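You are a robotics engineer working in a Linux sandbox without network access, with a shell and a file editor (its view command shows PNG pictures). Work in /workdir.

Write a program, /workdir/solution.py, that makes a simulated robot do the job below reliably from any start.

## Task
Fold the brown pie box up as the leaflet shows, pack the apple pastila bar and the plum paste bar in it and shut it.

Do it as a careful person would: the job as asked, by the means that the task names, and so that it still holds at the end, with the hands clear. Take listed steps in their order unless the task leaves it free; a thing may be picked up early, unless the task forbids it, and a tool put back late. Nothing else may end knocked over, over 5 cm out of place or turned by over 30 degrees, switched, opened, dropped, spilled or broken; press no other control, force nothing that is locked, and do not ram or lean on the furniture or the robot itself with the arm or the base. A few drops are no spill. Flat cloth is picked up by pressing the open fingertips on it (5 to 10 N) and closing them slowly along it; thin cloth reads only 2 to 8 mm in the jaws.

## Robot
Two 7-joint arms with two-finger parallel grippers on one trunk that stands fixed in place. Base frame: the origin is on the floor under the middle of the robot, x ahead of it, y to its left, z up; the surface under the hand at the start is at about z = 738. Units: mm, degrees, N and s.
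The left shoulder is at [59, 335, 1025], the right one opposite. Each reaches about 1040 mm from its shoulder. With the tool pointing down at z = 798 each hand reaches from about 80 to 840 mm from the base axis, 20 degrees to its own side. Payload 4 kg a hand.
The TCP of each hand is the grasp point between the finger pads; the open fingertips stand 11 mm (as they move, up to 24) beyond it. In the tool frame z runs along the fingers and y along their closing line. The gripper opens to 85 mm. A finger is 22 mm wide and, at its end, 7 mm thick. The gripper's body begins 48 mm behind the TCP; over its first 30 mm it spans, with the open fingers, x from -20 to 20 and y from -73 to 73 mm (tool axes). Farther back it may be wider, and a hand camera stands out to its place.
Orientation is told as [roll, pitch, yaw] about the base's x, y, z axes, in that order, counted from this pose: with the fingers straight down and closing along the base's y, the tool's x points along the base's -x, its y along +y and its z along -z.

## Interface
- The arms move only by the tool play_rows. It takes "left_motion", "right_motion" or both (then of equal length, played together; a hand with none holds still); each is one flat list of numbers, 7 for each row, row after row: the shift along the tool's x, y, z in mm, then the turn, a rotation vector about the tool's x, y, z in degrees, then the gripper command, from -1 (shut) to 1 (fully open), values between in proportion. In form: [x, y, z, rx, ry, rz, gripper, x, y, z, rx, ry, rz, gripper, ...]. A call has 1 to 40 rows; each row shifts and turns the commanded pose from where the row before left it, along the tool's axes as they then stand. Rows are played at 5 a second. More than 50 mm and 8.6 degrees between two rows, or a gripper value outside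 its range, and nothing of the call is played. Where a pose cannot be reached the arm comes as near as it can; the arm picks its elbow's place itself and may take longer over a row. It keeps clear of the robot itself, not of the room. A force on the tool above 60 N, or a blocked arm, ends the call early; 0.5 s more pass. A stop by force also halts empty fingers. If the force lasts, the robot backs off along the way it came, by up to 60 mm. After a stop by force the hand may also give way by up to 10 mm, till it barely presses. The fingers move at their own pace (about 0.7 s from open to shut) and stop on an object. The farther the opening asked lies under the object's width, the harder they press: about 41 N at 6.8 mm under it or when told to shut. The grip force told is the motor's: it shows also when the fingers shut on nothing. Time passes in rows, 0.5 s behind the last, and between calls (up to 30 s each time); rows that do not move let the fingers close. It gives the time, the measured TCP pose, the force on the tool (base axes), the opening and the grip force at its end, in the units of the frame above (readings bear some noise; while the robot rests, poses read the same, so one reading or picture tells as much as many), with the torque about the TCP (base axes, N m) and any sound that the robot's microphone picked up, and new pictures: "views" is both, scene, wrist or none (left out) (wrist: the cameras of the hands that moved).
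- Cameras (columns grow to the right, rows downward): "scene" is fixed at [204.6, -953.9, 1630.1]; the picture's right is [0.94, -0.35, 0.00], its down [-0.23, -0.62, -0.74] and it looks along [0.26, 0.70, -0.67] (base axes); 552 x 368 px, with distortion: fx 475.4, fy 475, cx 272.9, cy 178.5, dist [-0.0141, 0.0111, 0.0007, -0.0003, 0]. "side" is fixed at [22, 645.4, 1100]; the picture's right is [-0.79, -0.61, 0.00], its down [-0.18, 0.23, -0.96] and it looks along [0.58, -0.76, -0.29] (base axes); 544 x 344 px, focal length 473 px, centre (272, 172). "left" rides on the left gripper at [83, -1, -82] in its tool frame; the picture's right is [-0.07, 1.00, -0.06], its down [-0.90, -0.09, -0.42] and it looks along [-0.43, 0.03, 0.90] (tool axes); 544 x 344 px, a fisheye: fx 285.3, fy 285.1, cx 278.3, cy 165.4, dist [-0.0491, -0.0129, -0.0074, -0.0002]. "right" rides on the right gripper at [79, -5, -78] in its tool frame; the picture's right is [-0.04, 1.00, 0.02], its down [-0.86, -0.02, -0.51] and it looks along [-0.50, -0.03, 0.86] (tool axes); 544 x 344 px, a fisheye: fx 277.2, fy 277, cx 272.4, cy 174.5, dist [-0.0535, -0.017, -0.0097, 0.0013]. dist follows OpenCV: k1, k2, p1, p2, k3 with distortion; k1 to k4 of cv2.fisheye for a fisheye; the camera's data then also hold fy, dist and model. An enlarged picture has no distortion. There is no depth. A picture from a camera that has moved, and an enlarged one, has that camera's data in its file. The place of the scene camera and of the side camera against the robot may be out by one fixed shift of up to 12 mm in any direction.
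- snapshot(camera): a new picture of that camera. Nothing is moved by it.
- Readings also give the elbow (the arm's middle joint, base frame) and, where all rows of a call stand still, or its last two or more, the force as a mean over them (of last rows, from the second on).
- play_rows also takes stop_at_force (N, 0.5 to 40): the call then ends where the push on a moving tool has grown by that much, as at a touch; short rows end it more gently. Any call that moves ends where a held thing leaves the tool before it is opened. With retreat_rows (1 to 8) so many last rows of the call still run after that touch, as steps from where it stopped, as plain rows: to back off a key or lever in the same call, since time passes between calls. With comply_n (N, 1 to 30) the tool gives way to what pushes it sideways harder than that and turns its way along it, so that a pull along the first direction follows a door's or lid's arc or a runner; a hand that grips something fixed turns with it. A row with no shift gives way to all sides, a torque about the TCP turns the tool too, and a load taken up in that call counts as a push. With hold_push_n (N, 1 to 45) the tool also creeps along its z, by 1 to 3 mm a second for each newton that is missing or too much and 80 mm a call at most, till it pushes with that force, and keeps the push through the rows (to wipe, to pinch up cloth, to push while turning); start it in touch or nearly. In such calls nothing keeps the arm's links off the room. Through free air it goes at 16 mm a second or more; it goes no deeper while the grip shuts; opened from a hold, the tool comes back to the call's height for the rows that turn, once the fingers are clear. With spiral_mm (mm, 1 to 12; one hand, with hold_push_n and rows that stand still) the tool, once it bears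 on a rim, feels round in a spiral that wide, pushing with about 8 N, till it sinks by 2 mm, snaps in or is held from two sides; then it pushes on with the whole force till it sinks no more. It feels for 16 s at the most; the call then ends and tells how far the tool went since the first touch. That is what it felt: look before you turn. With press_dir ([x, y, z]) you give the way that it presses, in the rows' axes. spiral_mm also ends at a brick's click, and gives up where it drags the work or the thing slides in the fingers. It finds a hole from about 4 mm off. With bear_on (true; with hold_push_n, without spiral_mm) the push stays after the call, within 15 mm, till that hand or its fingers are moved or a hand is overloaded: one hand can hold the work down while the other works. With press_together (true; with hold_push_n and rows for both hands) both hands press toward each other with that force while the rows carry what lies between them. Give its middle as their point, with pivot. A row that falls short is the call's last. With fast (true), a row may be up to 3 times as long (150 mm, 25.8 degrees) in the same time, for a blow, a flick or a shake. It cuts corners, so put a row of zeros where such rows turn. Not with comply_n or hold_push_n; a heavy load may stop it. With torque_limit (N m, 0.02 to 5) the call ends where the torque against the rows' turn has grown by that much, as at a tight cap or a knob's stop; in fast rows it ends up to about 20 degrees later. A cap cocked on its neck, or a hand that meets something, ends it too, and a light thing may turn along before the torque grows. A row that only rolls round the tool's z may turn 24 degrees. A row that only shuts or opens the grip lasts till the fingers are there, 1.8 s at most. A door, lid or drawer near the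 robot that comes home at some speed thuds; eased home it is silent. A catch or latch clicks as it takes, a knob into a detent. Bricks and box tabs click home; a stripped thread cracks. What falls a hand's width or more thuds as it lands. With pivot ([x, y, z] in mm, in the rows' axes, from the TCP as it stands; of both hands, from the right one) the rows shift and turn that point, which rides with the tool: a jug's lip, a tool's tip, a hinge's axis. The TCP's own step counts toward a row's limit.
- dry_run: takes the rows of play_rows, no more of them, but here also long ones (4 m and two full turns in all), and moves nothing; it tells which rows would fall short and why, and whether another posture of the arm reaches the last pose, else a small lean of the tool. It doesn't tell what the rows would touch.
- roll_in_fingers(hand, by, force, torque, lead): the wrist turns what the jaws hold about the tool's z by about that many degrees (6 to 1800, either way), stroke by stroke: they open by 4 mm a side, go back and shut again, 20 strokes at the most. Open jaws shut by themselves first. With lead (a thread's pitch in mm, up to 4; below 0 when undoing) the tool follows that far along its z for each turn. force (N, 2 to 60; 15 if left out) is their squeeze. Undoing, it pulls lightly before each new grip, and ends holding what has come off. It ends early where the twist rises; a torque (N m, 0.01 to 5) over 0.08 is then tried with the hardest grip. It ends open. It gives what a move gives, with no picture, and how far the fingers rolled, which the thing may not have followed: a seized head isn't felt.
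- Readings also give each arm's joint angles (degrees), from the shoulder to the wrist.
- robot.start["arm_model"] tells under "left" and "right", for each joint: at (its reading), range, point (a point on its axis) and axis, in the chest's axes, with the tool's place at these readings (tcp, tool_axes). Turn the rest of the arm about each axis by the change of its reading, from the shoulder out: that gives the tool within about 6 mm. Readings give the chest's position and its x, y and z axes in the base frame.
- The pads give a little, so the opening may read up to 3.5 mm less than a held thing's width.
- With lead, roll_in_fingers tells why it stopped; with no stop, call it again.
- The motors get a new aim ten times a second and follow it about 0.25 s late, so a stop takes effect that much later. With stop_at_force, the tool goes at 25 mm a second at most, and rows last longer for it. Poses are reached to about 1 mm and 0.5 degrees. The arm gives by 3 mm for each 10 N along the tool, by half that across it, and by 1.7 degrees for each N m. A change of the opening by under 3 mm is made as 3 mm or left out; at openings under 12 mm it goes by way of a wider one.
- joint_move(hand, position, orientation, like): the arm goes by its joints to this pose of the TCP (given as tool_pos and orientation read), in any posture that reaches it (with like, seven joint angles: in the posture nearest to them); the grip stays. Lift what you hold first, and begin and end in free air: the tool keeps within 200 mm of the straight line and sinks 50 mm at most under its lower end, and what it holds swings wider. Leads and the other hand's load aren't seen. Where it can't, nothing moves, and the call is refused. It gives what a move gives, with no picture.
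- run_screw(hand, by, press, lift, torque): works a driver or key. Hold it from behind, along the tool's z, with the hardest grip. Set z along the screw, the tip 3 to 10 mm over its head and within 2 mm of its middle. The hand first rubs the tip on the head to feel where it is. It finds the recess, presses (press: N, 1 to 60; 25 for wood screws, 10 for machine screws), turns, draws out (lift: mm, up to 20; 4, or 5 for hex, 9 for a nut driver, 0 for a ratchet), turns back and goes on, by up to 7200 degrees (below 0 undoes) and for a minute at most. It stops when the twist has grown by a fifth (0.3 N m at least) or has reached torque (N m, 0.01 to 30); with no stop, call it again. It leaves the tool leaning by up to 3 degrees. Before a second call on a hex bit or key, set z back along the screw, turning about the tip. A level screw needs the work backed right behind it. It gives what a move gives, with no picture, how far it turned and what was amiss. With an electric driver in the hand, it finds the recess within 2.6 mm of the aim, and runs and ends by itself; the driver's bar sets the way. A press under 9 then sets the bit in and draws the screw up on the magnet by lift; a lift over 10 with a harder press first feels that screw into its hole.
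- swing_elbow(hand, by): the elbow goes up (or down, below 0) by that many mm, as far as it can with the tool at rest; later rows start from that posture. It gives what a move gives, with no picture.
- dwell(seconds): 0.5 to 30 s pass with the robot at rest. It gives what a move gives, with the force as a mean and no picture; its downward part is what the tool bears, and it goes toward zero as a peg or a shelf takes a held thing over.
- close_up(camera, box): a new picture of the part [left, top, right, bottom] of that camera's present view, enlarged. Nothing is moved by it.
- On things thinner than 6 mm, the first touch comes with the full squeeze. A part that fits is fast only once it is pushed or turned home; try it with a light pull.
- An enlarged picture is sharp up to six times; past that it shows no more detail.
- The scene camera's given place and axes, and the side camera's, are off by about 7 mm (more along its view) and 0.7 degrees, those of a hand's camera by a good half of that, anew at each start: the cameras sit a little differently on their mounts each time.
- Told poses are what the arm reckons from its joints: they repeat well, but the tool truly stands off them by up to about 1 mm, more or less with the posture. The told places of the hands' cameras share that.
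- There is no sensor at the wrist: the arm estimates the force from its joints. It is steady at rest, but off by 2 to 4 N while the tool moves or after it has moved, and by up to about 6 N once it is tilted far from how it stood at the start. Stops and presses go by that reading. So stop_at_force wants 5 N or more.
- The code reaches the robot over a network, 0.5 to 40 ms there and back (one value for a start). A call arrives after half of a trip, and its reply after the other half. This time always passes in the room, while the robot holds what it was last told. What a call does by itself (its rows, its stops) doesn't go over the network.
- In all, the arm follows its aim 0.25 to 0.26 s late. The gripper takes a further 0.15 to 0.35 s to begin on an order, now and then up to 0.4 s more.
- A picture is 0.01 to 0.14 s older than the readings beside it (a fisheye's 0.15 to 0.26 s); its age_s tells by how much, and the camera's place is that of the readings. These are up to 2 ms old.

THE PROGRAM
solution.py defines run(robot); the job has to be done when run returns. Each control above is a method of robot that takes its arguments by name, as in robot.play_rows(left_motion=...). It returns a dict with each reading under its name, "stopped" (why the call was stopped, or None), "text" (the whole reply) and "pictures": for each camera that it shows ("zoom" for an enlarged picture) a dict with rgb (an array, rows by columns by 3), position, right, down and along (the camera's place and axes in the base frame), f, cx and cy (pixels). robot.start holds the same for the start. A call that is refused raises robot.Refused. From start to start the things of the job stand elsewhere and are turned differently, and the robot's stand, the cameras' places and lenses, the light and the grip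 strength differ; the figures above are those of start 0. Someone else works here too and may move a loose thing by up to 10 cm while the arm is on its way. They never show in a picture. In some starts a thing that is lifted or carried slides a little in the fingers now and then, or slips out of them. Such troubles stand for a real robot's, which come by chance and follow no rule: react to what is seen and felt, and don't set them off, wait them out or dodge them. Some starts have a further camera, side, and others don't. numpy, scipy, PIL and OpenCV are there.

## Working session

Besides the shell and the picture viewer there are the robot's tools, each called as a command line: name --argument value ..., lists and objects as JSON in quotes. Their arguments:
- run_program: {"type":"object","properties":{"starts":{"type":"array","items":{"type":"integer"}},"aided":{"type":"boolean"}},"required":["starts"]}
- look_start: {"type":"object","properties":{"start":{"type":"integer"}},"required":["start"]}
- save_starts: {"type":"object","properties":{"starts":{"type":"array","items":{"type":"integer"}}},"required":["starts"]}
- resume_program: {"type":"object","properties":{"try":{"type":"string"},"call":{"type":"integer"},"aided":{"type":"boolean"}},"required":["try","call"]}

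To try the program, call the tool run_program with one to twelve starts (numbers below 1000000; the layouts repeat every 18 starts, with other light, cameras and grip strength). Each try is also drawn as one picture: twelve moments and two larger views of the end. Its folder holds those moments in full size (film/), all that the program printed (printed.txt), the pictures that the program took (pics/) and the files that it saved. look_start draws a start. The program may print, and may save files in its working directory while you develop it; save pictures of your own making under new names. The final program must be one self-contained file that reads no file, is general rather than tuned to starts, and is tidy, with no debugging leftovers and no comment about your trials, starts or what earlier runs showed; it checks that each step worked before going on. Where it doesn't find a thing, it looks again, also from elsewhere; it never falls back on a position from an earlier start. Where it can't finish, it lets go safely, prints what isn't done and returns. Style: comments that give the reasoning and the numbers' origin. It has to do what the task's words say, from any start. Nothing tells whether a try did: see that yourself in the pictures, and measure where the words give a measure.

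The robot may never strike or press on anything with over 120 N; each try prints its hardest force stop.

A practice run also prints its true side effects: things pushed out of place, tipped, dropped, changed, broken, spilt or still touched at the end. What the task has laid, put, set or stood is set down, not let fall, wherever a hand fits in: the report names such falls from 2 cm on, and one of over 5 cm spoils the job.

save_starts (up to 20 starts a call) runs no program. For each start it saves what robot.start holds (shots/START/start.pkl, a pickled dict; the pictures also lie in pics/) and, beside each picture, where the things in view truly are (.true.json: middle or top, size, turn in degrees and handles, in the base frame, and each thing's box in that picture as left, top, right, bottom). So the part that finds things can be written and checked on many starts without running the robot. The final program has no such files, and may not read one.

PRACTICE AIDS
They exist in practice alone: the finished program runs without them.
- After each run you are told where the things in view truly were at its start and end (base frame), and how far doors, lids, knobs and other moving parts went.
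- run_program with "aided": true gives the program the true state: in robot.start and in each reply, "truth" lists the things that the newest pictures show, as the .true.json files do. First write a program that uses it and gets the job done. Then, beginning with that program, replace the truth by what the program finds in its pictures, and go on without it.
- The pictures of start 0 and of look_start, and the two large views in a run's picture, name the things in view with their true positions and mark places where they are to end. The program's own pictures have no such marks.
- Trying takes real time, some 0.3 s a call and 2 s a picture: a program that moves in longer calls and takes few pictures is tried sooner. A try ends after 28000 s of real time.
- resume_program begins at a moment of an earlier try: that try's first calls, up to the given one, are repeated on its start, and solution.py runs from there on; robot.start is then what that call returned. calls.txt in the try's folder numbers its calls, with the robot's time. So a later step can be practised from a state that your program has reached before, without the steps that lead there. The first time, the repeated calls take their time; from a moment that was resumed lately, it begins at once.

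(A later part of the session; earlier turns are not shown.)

```bash
cd /workdir && for d in runs/107_start151 runs/106_start142 runs/106_start138 runs/107_start145 runs/106_start135; do echo $d $(ls $d/pics | grep png | grep -v '^000' | sed 's/_right.png/r/; s/_left.png/l/'); done; sed -n 1,356p src/b_vision.py
```

```text
runs/107_start151 005r 006r 008r 010r 012l 014l 015l 024r 034r 043r 052r 058r 070r 081r 089r 099r 108r 116r 136r 140r 163l 204r 251r 259r 262l 263l 264l 266l 277l 283l 288l 289l 290l 291l 303l 309l 310l 326l 328l
runs/106_start142 005r 006r 008r 010r 013l 014l 016l 024r 033r 041r 052r 061r 072r 080r 101r 106r 129l 171r 220r 228r 231l 232l 233l 234l 247l 252l 258l 259l 260l 261l 275l 281l 282l 298l 299l
runs/106_start138 005r 006r 008r 010r 013l 014l 016l 024r 034r 043r 049r 061r 072r 080r 091r 098r 118r 123r 146l 189r 237r 245r 248l 249l 250l 251l 267l 272l 277l 278l 279l 280l 294l 300l 301l 317l 318l
runs/107_start145 005r 006r 008r 010r 012l 014l 015l 024r 034r 043r 049r 061r 069r 080r 090r 098r 118r 122r 145l 187r 234r 242r 245l 246l 247l 249l 261l 267l 272l 273l 274l 275l 291l 297l 298l 314l 315l
runs/106_start135 005r 006r 008r 010r 013l 014l 016l 024r 034r 042r 049r 061r 072r 080r 091r 098r 118r 123r 146l 189r 237r 245r 248l 249l 250l 251l 264l 270l 275l 276l 277l 278l 290l 295l 296l 312l 313l

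# ---------------------------------------------------------------------------- pictures

class View:
    """A picture of a hand's camera. `mount` corrects the camera's told place and axes."""

    def __init__(self, picture, hand, mount):
        self.hand, self.mount = hand, mount
        self.lens = {key: picture[key] for key in ("f", "fy", "cx", "cy", "dist")}
        self.told = vec(*picture["position"]), vec(picture["right"], picture["down"],
                                                    picture["along"]).T
        self.lab = cv2.cvtColor(picture["rgb"].astype(np.float32) / 255, cv2.COLOR_RGB2Lab)

    def pose(self):
        position, axes = self.told
        return position + axes @ self.mount[:3], axes @ turn(self.mount[3:], 1)

    def project(self, points):
        """Pixels of points of the base frame, by OpenCV's fisheye model."""
        position, axes = self.pose()
        x, y, z = np.moveaxis((points - position) @ axes, -1, 0)
        radius = np.hypot(x, y) + 1e-9
        angle = np.arctan2(radius, z)
        scale = angle * np.polyval([*self.lens["dist"][::-1], 1], angle ** 2) / radius
        scale = np.where(angle < 1.0, scale, 1e3)  # the picture is black from about 1 rad on
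        return np.stack([self.lens["cx"] + self.lens["f"] * x * scale,
                         self.lens["cy"] + self.lens["fy"] * y * scale], -1)

    def colours(self, points):
        """Lab colours at a two-dimensional array of points; NaN outside the picture."""
        pixels = self.project(points).astype(np.float32)
        return cv2.remap(self.lab, pixels[..., 0], pixels[..., 1], cv2.INTER_LINEAR,
                         borderValue=(np.nan,) * 3)


class Plan:
    """A level grid in the base frame, onto which pictures are laid as if seen from above."""

    def __init__(self, middle, half, z, cell):
        self.corner, self.cell, self.z = vec(*middle[:2]) - half, cell, z
        rows, columns = np.mgrid[:int(2 * half[0] / cell), :int(2 * half[1] / cell)]
        self.points = np.dstack([self.corner[0] + rows * cell, self.corner[1] + columns * cell,
                                 np.full(rows.shape, z)])
        self.shape = rows.shape

    def cells(self, points):
        return (np.asarray(points)[..., :2] - self.corner) / self.cell


# Light and shadow change the lightness more than the hue, so it counts for less.
LAB_WEIGHT = np.float32([0.5, 1, 1])


def chroma(lab):
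    """Lab's a and b as they would be in good light: shade scales them as it does L + 16."""
    return lab[..., 1:] * 96 / (lab[..., :1] + 16)


class Lines:
    """Points along straight lines of a model: cut edges, and creases, which show dark.

    A line is (is_crease, x0, y0, x1, y1, z), with a second z if it slopes; each is cut into
    `counts` pieces.
    """

    def __init__(self, lines, counts=None, spacing=7):
        lines = np.array(lines, float)
        starts = lines[:, [1, 2, 5]]
        runs = lines[:, [3, 4, -1]] - starts
        lengths = np.linalg.norm(runs, axis=1)
        self.counts = np.ceil(lengths / spacing).astype(int) if counts is None else counts
        line = np.repeat(np.arange(len(lines)), self.counts)
        part = np.concatenate([(np.arange(count) + 0.5) / count for count in self.counts])
        self.points = starts[line] + runs[line] * part[:, None]
        self.along = (runs / lengths[:, None])[line]
        self.across = np.cross((0, 0, 1), self.along)
        self.crease = lines[line, 0] > 0


def search(view, plan, models, yaws, keep):
    """The likeliest (model index, frame) pairs, by how well the edges' directions agree."""
    image = cv2.GaussianBlur(view.colours(plan.points) * LAB_WEIGHT, (0, 0), 0.6)
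    slope = np.nan_to_num(np.gradient(image, axis=0) + 1j * np.gradient(image, axis=1))
    # Squaring makes a slope's sign irrelevant; the divisor lets faint edges count like bold ones.
    field = (slope ** 2).sum(2) / ((abs(slope) ** 2).sum(2) + 0.7 ** 2)
    field = ndimage.gaussian_filter(field, 1)
    spectrum = np.fft.fft2(field)
    found = []
    for index, model in enumerate(models):
        lines = Lines(model, spacing=plan.cell)
        for yaw in yaws:
            cells = np.round(lines.points @ about_z(yaw).T / plan.cell).astype(int)
            across = lines.across @ about_z(yaw).T
            pattern = np.zeros(plan.shape, complex)
            pattern[cells[:, 0], cells[:, 1]] = (across[:, 0] + 1j * across[:, 1]) ** 2
            scores = np.fft.ifft2(spectrum * np.fft.fft2(pattern).conj()).real / len(cells)
            best = np.unravel_index(scores.argmax(), plan.shape)
            found.append((scores[best], index, (*plan.points[best][:2], yaw)))
    return [entry[1:] for entry in sorted(found, reverse=True)[:keep]]


def measure(view, frame, lines, span):
    """Looks up to `span` mm to either side of each model point for its edge or crease.

    Gives the offsets across the lines, and how distinct each find is (NaN where out of view).
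    """
    offsets = np.arange(-span - 6, span + 6.1, 0.5)
    spots = lines.points[:, None] + lines.across[:, None] * offsets[:, None]
    profile = np.mean([view.colours(frame.to_base(spots + lines.along[:, None] * shift))
                       for shift in np.linspace(-3, 3, 5)], 0) * LAB_WEIGHT
    edge = np.linalg.norm(ndimage.gaussian_filter1d(profile, 2, axis=1, order=1), axis=2) * 5
    dark = ndimage.gaussian_filter1d(profile[..., 0], 4.5, axis=1, order=2, truncate=5) * 90
    response = np.where(lines.crease[:, None], dark, edge)[:, 11:-11]
    seen = np.isfinite(profile).all((1, 2))
    response[~seen] = 0
    best = response[:, 1:-1].argmax(1) + 1
    before, peak, after = (response[np.arange(len(best)), best + k] for k in (-1, 0, 1))
    between = (after - before) / np.maximum(2 * (2 * peak - before - after), 1e-6)
    distinct = np.where((peak >= before) & (peak >= after), np.maximum(peak, 0), 0)
    return offsets[best + 11] + 0.5 * np.clip(between, -1, 1), np.where(seen, distinct, np.nan)


def fit(views, model, frame, sizes=(), spans=(7, 4, 2.5), calibrate=False):
    """Fits a model's place and sizes, and if asked the cameras' mounts, to pictures.

    Gives the frame, the sizes and the share of the visible model points that were found.
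    """
    hands = sorted({view.hand for view in views}) if calibrate else []
    mounts = [next(view.mount for view in views if view.hand == hand) for hand in hands]
    values = np.r_[frame.origin[:2], frame.yaw, sizes, np.ravel(mounts)]
    counts, split = Lines(model(*sizes)).counts, 3 + len(sizes)

    def unpack(values):
        for mount, new in zip(mounts, values[split:].reshape(-1, 6)):
            mount[:] = new
        return (Frame(*values[:2], frame.origin[2], values[2]),
                Lines(model(*values[3:split]), counts))

    for span in spans:
        place, lines = unpack(values)
        finds, hits = [], []
        for view in views:
            offset, distinct = measure(view, place, lines, span)
            hits.append(((abs(offset) < 1.2) & (distinct > 1))[np.isfinite(distinct)])
            use = distinct > 0.7
            spots = (lines.points + lines.across * offset[:, None])[use]
            pixels, across, along = (view.project(place.to_base(spots + shift))
                                     for shift in (0, lines.across[use], lines.along[use]))
            # The row of this inverse turns a step in pixels into millimetres across the line.
            gauge = np.linalg.inv(np.stack([across - pixels, along - pixels], -1))[:, 0]
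            finds.append((view, use, pixels, gauge, np.minimum(distinct[use] / 3, 1) ** 0.5))

        def misses(values):
            place, lines = unpack(values)
            points = place.to_base(lines.points)
            errors = [((view.project(points[use]) - pixels) * gauge).sum(1) * weight
                      for view, use, pixels, gauge, weight in finds]
            # A hand camera is told to sit within about 4 mm and 0.4 degrees of its data.
            prior = values[split:] / np.tile([4, 4, 4, 0.4, 0.4, 0.4], len(mounts))
            return np.concatenate(errors + [prior / 2] * 40)

        values = least_squares(misses, values, loss="cauchy", f_scale=max(0.7, span / 5),
                               x_scale="jac", max_nfev=15).x
    hits = np.concatenate(hits)
    return unpack(values)[0], values[3:split], hits.sum() / max(len(hits), counts.sum() / 2)


# ---------------------------------------------------------------------------- the box

class Blank:
    """The cut card, 3 mm thick. All its panels follow from the floor's size and the walls' height.

    The offsets are those of the cutting pattern, measured on pictures taken from above.
    """

    def __init__(self, width, length, height):
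        self.side, self.front, self.height = width / 2, length / 2, height
        self.lid, self.flap = length - 11, height - 8
        self.wing_crease, self.wing = width / 2 - 4.5, height - 8.5
        self.ear_crease, self.ear = length / 2 - 3.5, 0.4 * width - 1.3
        self.front_end = length / 2 + 2 * height + 4
        self.back_end = -length / 2 - height - self.lid - self.flap

    def footprint(self, margin):
        """Boxes (half width, least Y, greatest Y) that cover the flat blank."""
        hinge = -self.front - self.height
        boxes = [(self.side - 4, self.back_end, self.front_end + 3),
                 (self.side + self.height, hinge - 4, self.ear_crease + self.ear),
                 (self.wing_crease + self.wing, hinge - self.lid + 15, hinge)]
        return [(half + margin, low - margin, high + margin) for half, low, high in boxes]

    def lines(self, *parts):
        """The edges and creases of those parts that still lie flat, on the card's upper face."""
        x, y, h, ear = self.side, self.front, self.height, self.ear_crease
        wing, rim, hinge = self.wing_crease, self.wing_crease + self.wing, -y - h
        end = hinge - self.lid
        half = {
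            "front": [(0, 0, self.front_end, 18, self.front_end),
                      (0, 30, self.front_end + 3, 52, self.front_end + 3),  # a tab
                      (0, x - 4, y + 2 * h, x - 4, y + h + 12)],
            "sides": [(0, x + 6, ear + self.ear, x + h - 14, ear + self.ear),
                      (0, x + h - 2, y + 28, x + h - 2, y + 2),
                      (0, x + h, y - 8, x + h, 8 - y),
                      (0, x + h - 2, -y - 2, x + h - 2, -y - 28),
                      (1, x, y - 8, x, 8 - y),
                      (1, x + 6, ear, x + h - 5, ear), (1, x + h - 5, -ear, x + 6, -ear),
                      (1, x - 8, -y, 0, -y)],
            "lid": [(1, x - 10, hinge, 0, hinge), (1, x - 14, end, 0, end),
                    (1, wing, hinge - 14, wing, end + 14),
                    (0, rim, hinge - 62, rim, end + 28),
                    (0, x - 24, self.back_end, 0, self.back_end)],
        }
        return mirrored([(*line, 3) for part in parts for line in half[part]])

    def rim(self):
        """The upper edges of the folded tray: side walls, back ears and the doubled front wall."""
        x, y, ear = self.side, self.front, self.ear_crease
        half = [(x, y - 12, x, 8 - y), (x - 5, -ear, x - 33, -ear - 1),
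                (0, y + 0.5, x - 8, y + 0.5), (0, y - 8.5, x - 8, y - 8.5)]
        return mirrored([(0, *line, self.height + 1.5) for line in half])


def mirrored(lines):
    return lines + [(crease, -x1, y1, -x0, y0, z) for crease, x0, y0, x1, y1, z in lines]


def blank_lines(*sizes):
    return Blank(*sizes).lines("front", "sides", "lid")


def find_blank(view, table):
    """The frame, sizes and share of points found of the flat blank that fits a picture best."""
    plan = Plan(view.pose()[0], (480, 640), table + 3, 4)
    sizes = [(width, length, 53) for width in (141, 155, 169) for length in (136, 148, 160, 172)]
    # The blank lies with its front wall toward the robot's left, give or take.
    guesses = search(view, plan, [blank_lines(*size) for size in sizes], range(-75, 76, 3), 4)
    return max((fit([view], blank_lines, Frame(x, y, table, yaw), sizes[index], (12, 8, 5, 3))
                for index, (x, y, yaw) in guesses), key=lambda result: result[2])


def shows_cut_edge(view, points):
    """Whether a row of a grid of points runs along a cut edge, whose flutes show as dashes."""
    lightness = view.colours(points)[..., 0]
    ripple = (ndimage.gaussian_filter1d(lightness, 1, axis=1)
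              - ndimage.gaussian_filter1d(lightness, 4, axis=1))
    # The dashes ripple by 3.5 or more, the card's faces and the table by less than 1.
    return np.nan_to_num(np.median(abs(ripple), axis=1)).max() > 1.8


def find_apple(view, points):
    """The middle of the lid's printed apple, 40 mm across, on a grid of points; or None."""
    red = cv2.GaussianBlur(np.nan_to_num(chroma(view.colours(points))[..., 0]), (0, 0), 3)
    card, reddest = np.percentile(red, (50, 98))
    if reddest - card < 15:
        return None
    return points[red > (card + reddest) / 2].mean(0)


# ---------------------------------------------------------------------------- the bars

# Weights for Lab's a and b under which a wrapper, yellow or purple, reads 60 or more.
BARS = {"apple pastila bar": (0.0, 1.1), "plum paste bar": (1.8, -1.2)}
BAR_LENGTH, BAR_WIDTH, BAR_HEIGHT, BAR_ROUNDING = 108, 44, 21, 4.2
LABEL_LENGTH, LABEL_WIDTH = 78, 33.8


class Bar(Frame):
    """The middle of a bar's upper face, with X along the bar; `up` is that face's normal."""

    def __init__(self, origin, yaw, up=(0, 0, 1), width=BAR_WIDTH):
        super().__init__(*origin, yaw)
        self.up, self.width, self.height = vec(*up), width, BAR_WIDTH + BAR_HEIGHT - width


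def label_lines(top, roll=0, pitch=0):
    x, y = LABEL_LENGTH / 2, LABEL_WIDTH / 2
    edges = vec([(6 - x, y, 0), (x - 6, y, 0)], [(x, y - 5, 0), (x, 5 - y, 0)])
    edges = np.r_[edges, -edges] @ turn((roll, pitch, 0), 1).T + (0, 0, top)
    return [(0, x0, y0, x1, y1, z0, z1) for (x0, y0, z0), (x1, y1, z1) in edges]


def find_label(view, hue, table):
    """The Bar with a wrapper of this hue whose label a picture shows, or None."""
    plan = Plan(view.pose()[0], (280, 360), table + 27, 2)
    image = view.colours(plan.points)
    wrapper = np.nan_to_num(np.clip(chroma(image) @ np.float32(hue), 0, 60))
    dimness = np.maximum(np.nanpercentile(image[..., 0], 99.5) - image[..., 0], 0)
    off_white = np.nan_to_num(np.linalg.norm(chroma(image), axis=2) + dimness / 4, nan=60)
    cells = np.moveaxis(np.mgrid[-32:33, -32:33], 0, -1) * plan.cell
    guesses = []
    for yaw in range(0, 180, 5):
        spots = abs(cells @ about_z(yaw)[:2, :2])
        label = (spots < (LABEL_LENGTH / 2, LABEL_WIDTH / 2)).all(2)
        rim = (spots < (BAR_LENGTH / 2, BAR_WIDTH / 2)).all(2) & ~label
        # A bar shows as a white label with a rim of the wrapper's colour all round it.
        scores = (cv2.filter2D(wrapper, -1, rim / rim.sum() - label / label.sum())
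                  - cv2.filter2D(off_white, -1, label / label.sum()) / 2)
        best = np.unravel_index(scores.argmax(), plan.shape)
        guesses.append((scores[best], *plan.points[best][:2], yaw))
    score, x, y, yaw = max(guesses)
    if score < 5:
        return None
    # The label's size in the picture tells how high it lies, and its shape how it is tilted.
    guess = Frame(x, y, table, yaw)
    fits = [fit([view], label_lines, guess, sizes, (3, 2.5, 2, 2))
            for sizes in ((27,), (27, 0, 0), (27, -25, 0), (27, 25, 0))]
    frame, (top, *tilt), share = max(fits[1:], key=lambda result: result[2])
    # A level label is preferred where it fits, since its height comes out truer.
    if fits[0][2] >= (min(share, 0.88) if np.hypot(*tilt) < 12 else share):
        (frame, (top,), share), tilt = fits[0], (0, 0)
    if share < 0.8 or not 12 < top < 58:
        return None
    return Bar(frame.to_base((0, 0, top)), frame.yaw, frame.axes @ turn((*tilt, 0), 1)[:, 2])


def find_wrapper(view, hue, table):
    """The Bar of this hue by its outline alone, as when it lies on another face; or None."""
    plan = Plan(view.pose()[0], (280, 360), table + 27, 1)
    colour = np.nan_to_num(chroma(view.colours(plan.points)) @ np.float32(hue))
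    wrapper = cv2.blur(colour, (3, 3)) > 54
    blobs = ndimage.label(ndimage.binary_dilation(wrapper, iterations=8))[0] * wrapper
    ways = vec(cos(np.arange(0, 360, 15)), sin(np.arange(0, 360, 15)))
    block = np.mgrid[-0.5:0.5:5j, -0.5:0.5:2j, -0.5:0.5:2j].reshape(3, -1).T
    rounding = BAR_ROUNDING * (view.pose()[1][:, :2] @ ways).T

    def reach(points):
        """How far points reach in the picture, in each of 24 directions."""
        return (view.project(points.reshape(-1, 3)) @ ways).max(0)

    def misses(values, width, outline):
        bar = Bar(values[:3], values[3], width=width)
        core = block * (vec(BAR_LENGTH, bar.width, bar.height) - 2 * BAR_ROUNDING)
        return reach(bar.to_base(core - (0, 0, bar.height / 2))[:, None] + rounding) - outline

    fits = []
    for blob in np.flatnonzero(abs(np.bincount(blobs.ravel()) - 5000) < 3800):  # areas in mm2
        points = plan.points[blobs == blob]
        along = np.linalg.eigh(np.cov(points[:, :2].T))[1][:, 1]
        guess = *points.mean(0), np.degrees(np.arctan2(along[1], along[0]))
        for width in BAR_WIDTH, BAR_HEIGHT:
            result = least_squares(misses, guess, args=(width, reach(points)))
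            bar = Bar(result.x[:3], result.x[3], width=width)
            if -12 < bar.origin[2] - bar.height - table < 30:
                fits.append((np.sqrt(np.mean(result.fun ** 2)), bar))
    pixels, bar = min(fits, key=lambda entry: entry[0], default=(0, None))
    return bar if pixels < 1.2 else None


# ---------------------------------------------------------------------------- the table

def inside(points, boxes):
    """Which points lie in one of the boxes (half width, least Y, greatest Y) about the Y axis."""
    x, y = points[..., 0], points[..., 1]
    return np.any([(abs(x) <= half) & (y >= low) & (y <= high) for half, low, high in boxes], 0)
```

```bash
cd /workdir
python3 -c "
for s in [500003,61244,734105,20870,913326,345671,88817,402219,157000,270982]: print(s,s%18)"
```

```text
500003 17
61244 8
734105 11
20870 8
913326 6
345671 17
88817 5
402219 9
157000 4
270982 10
```

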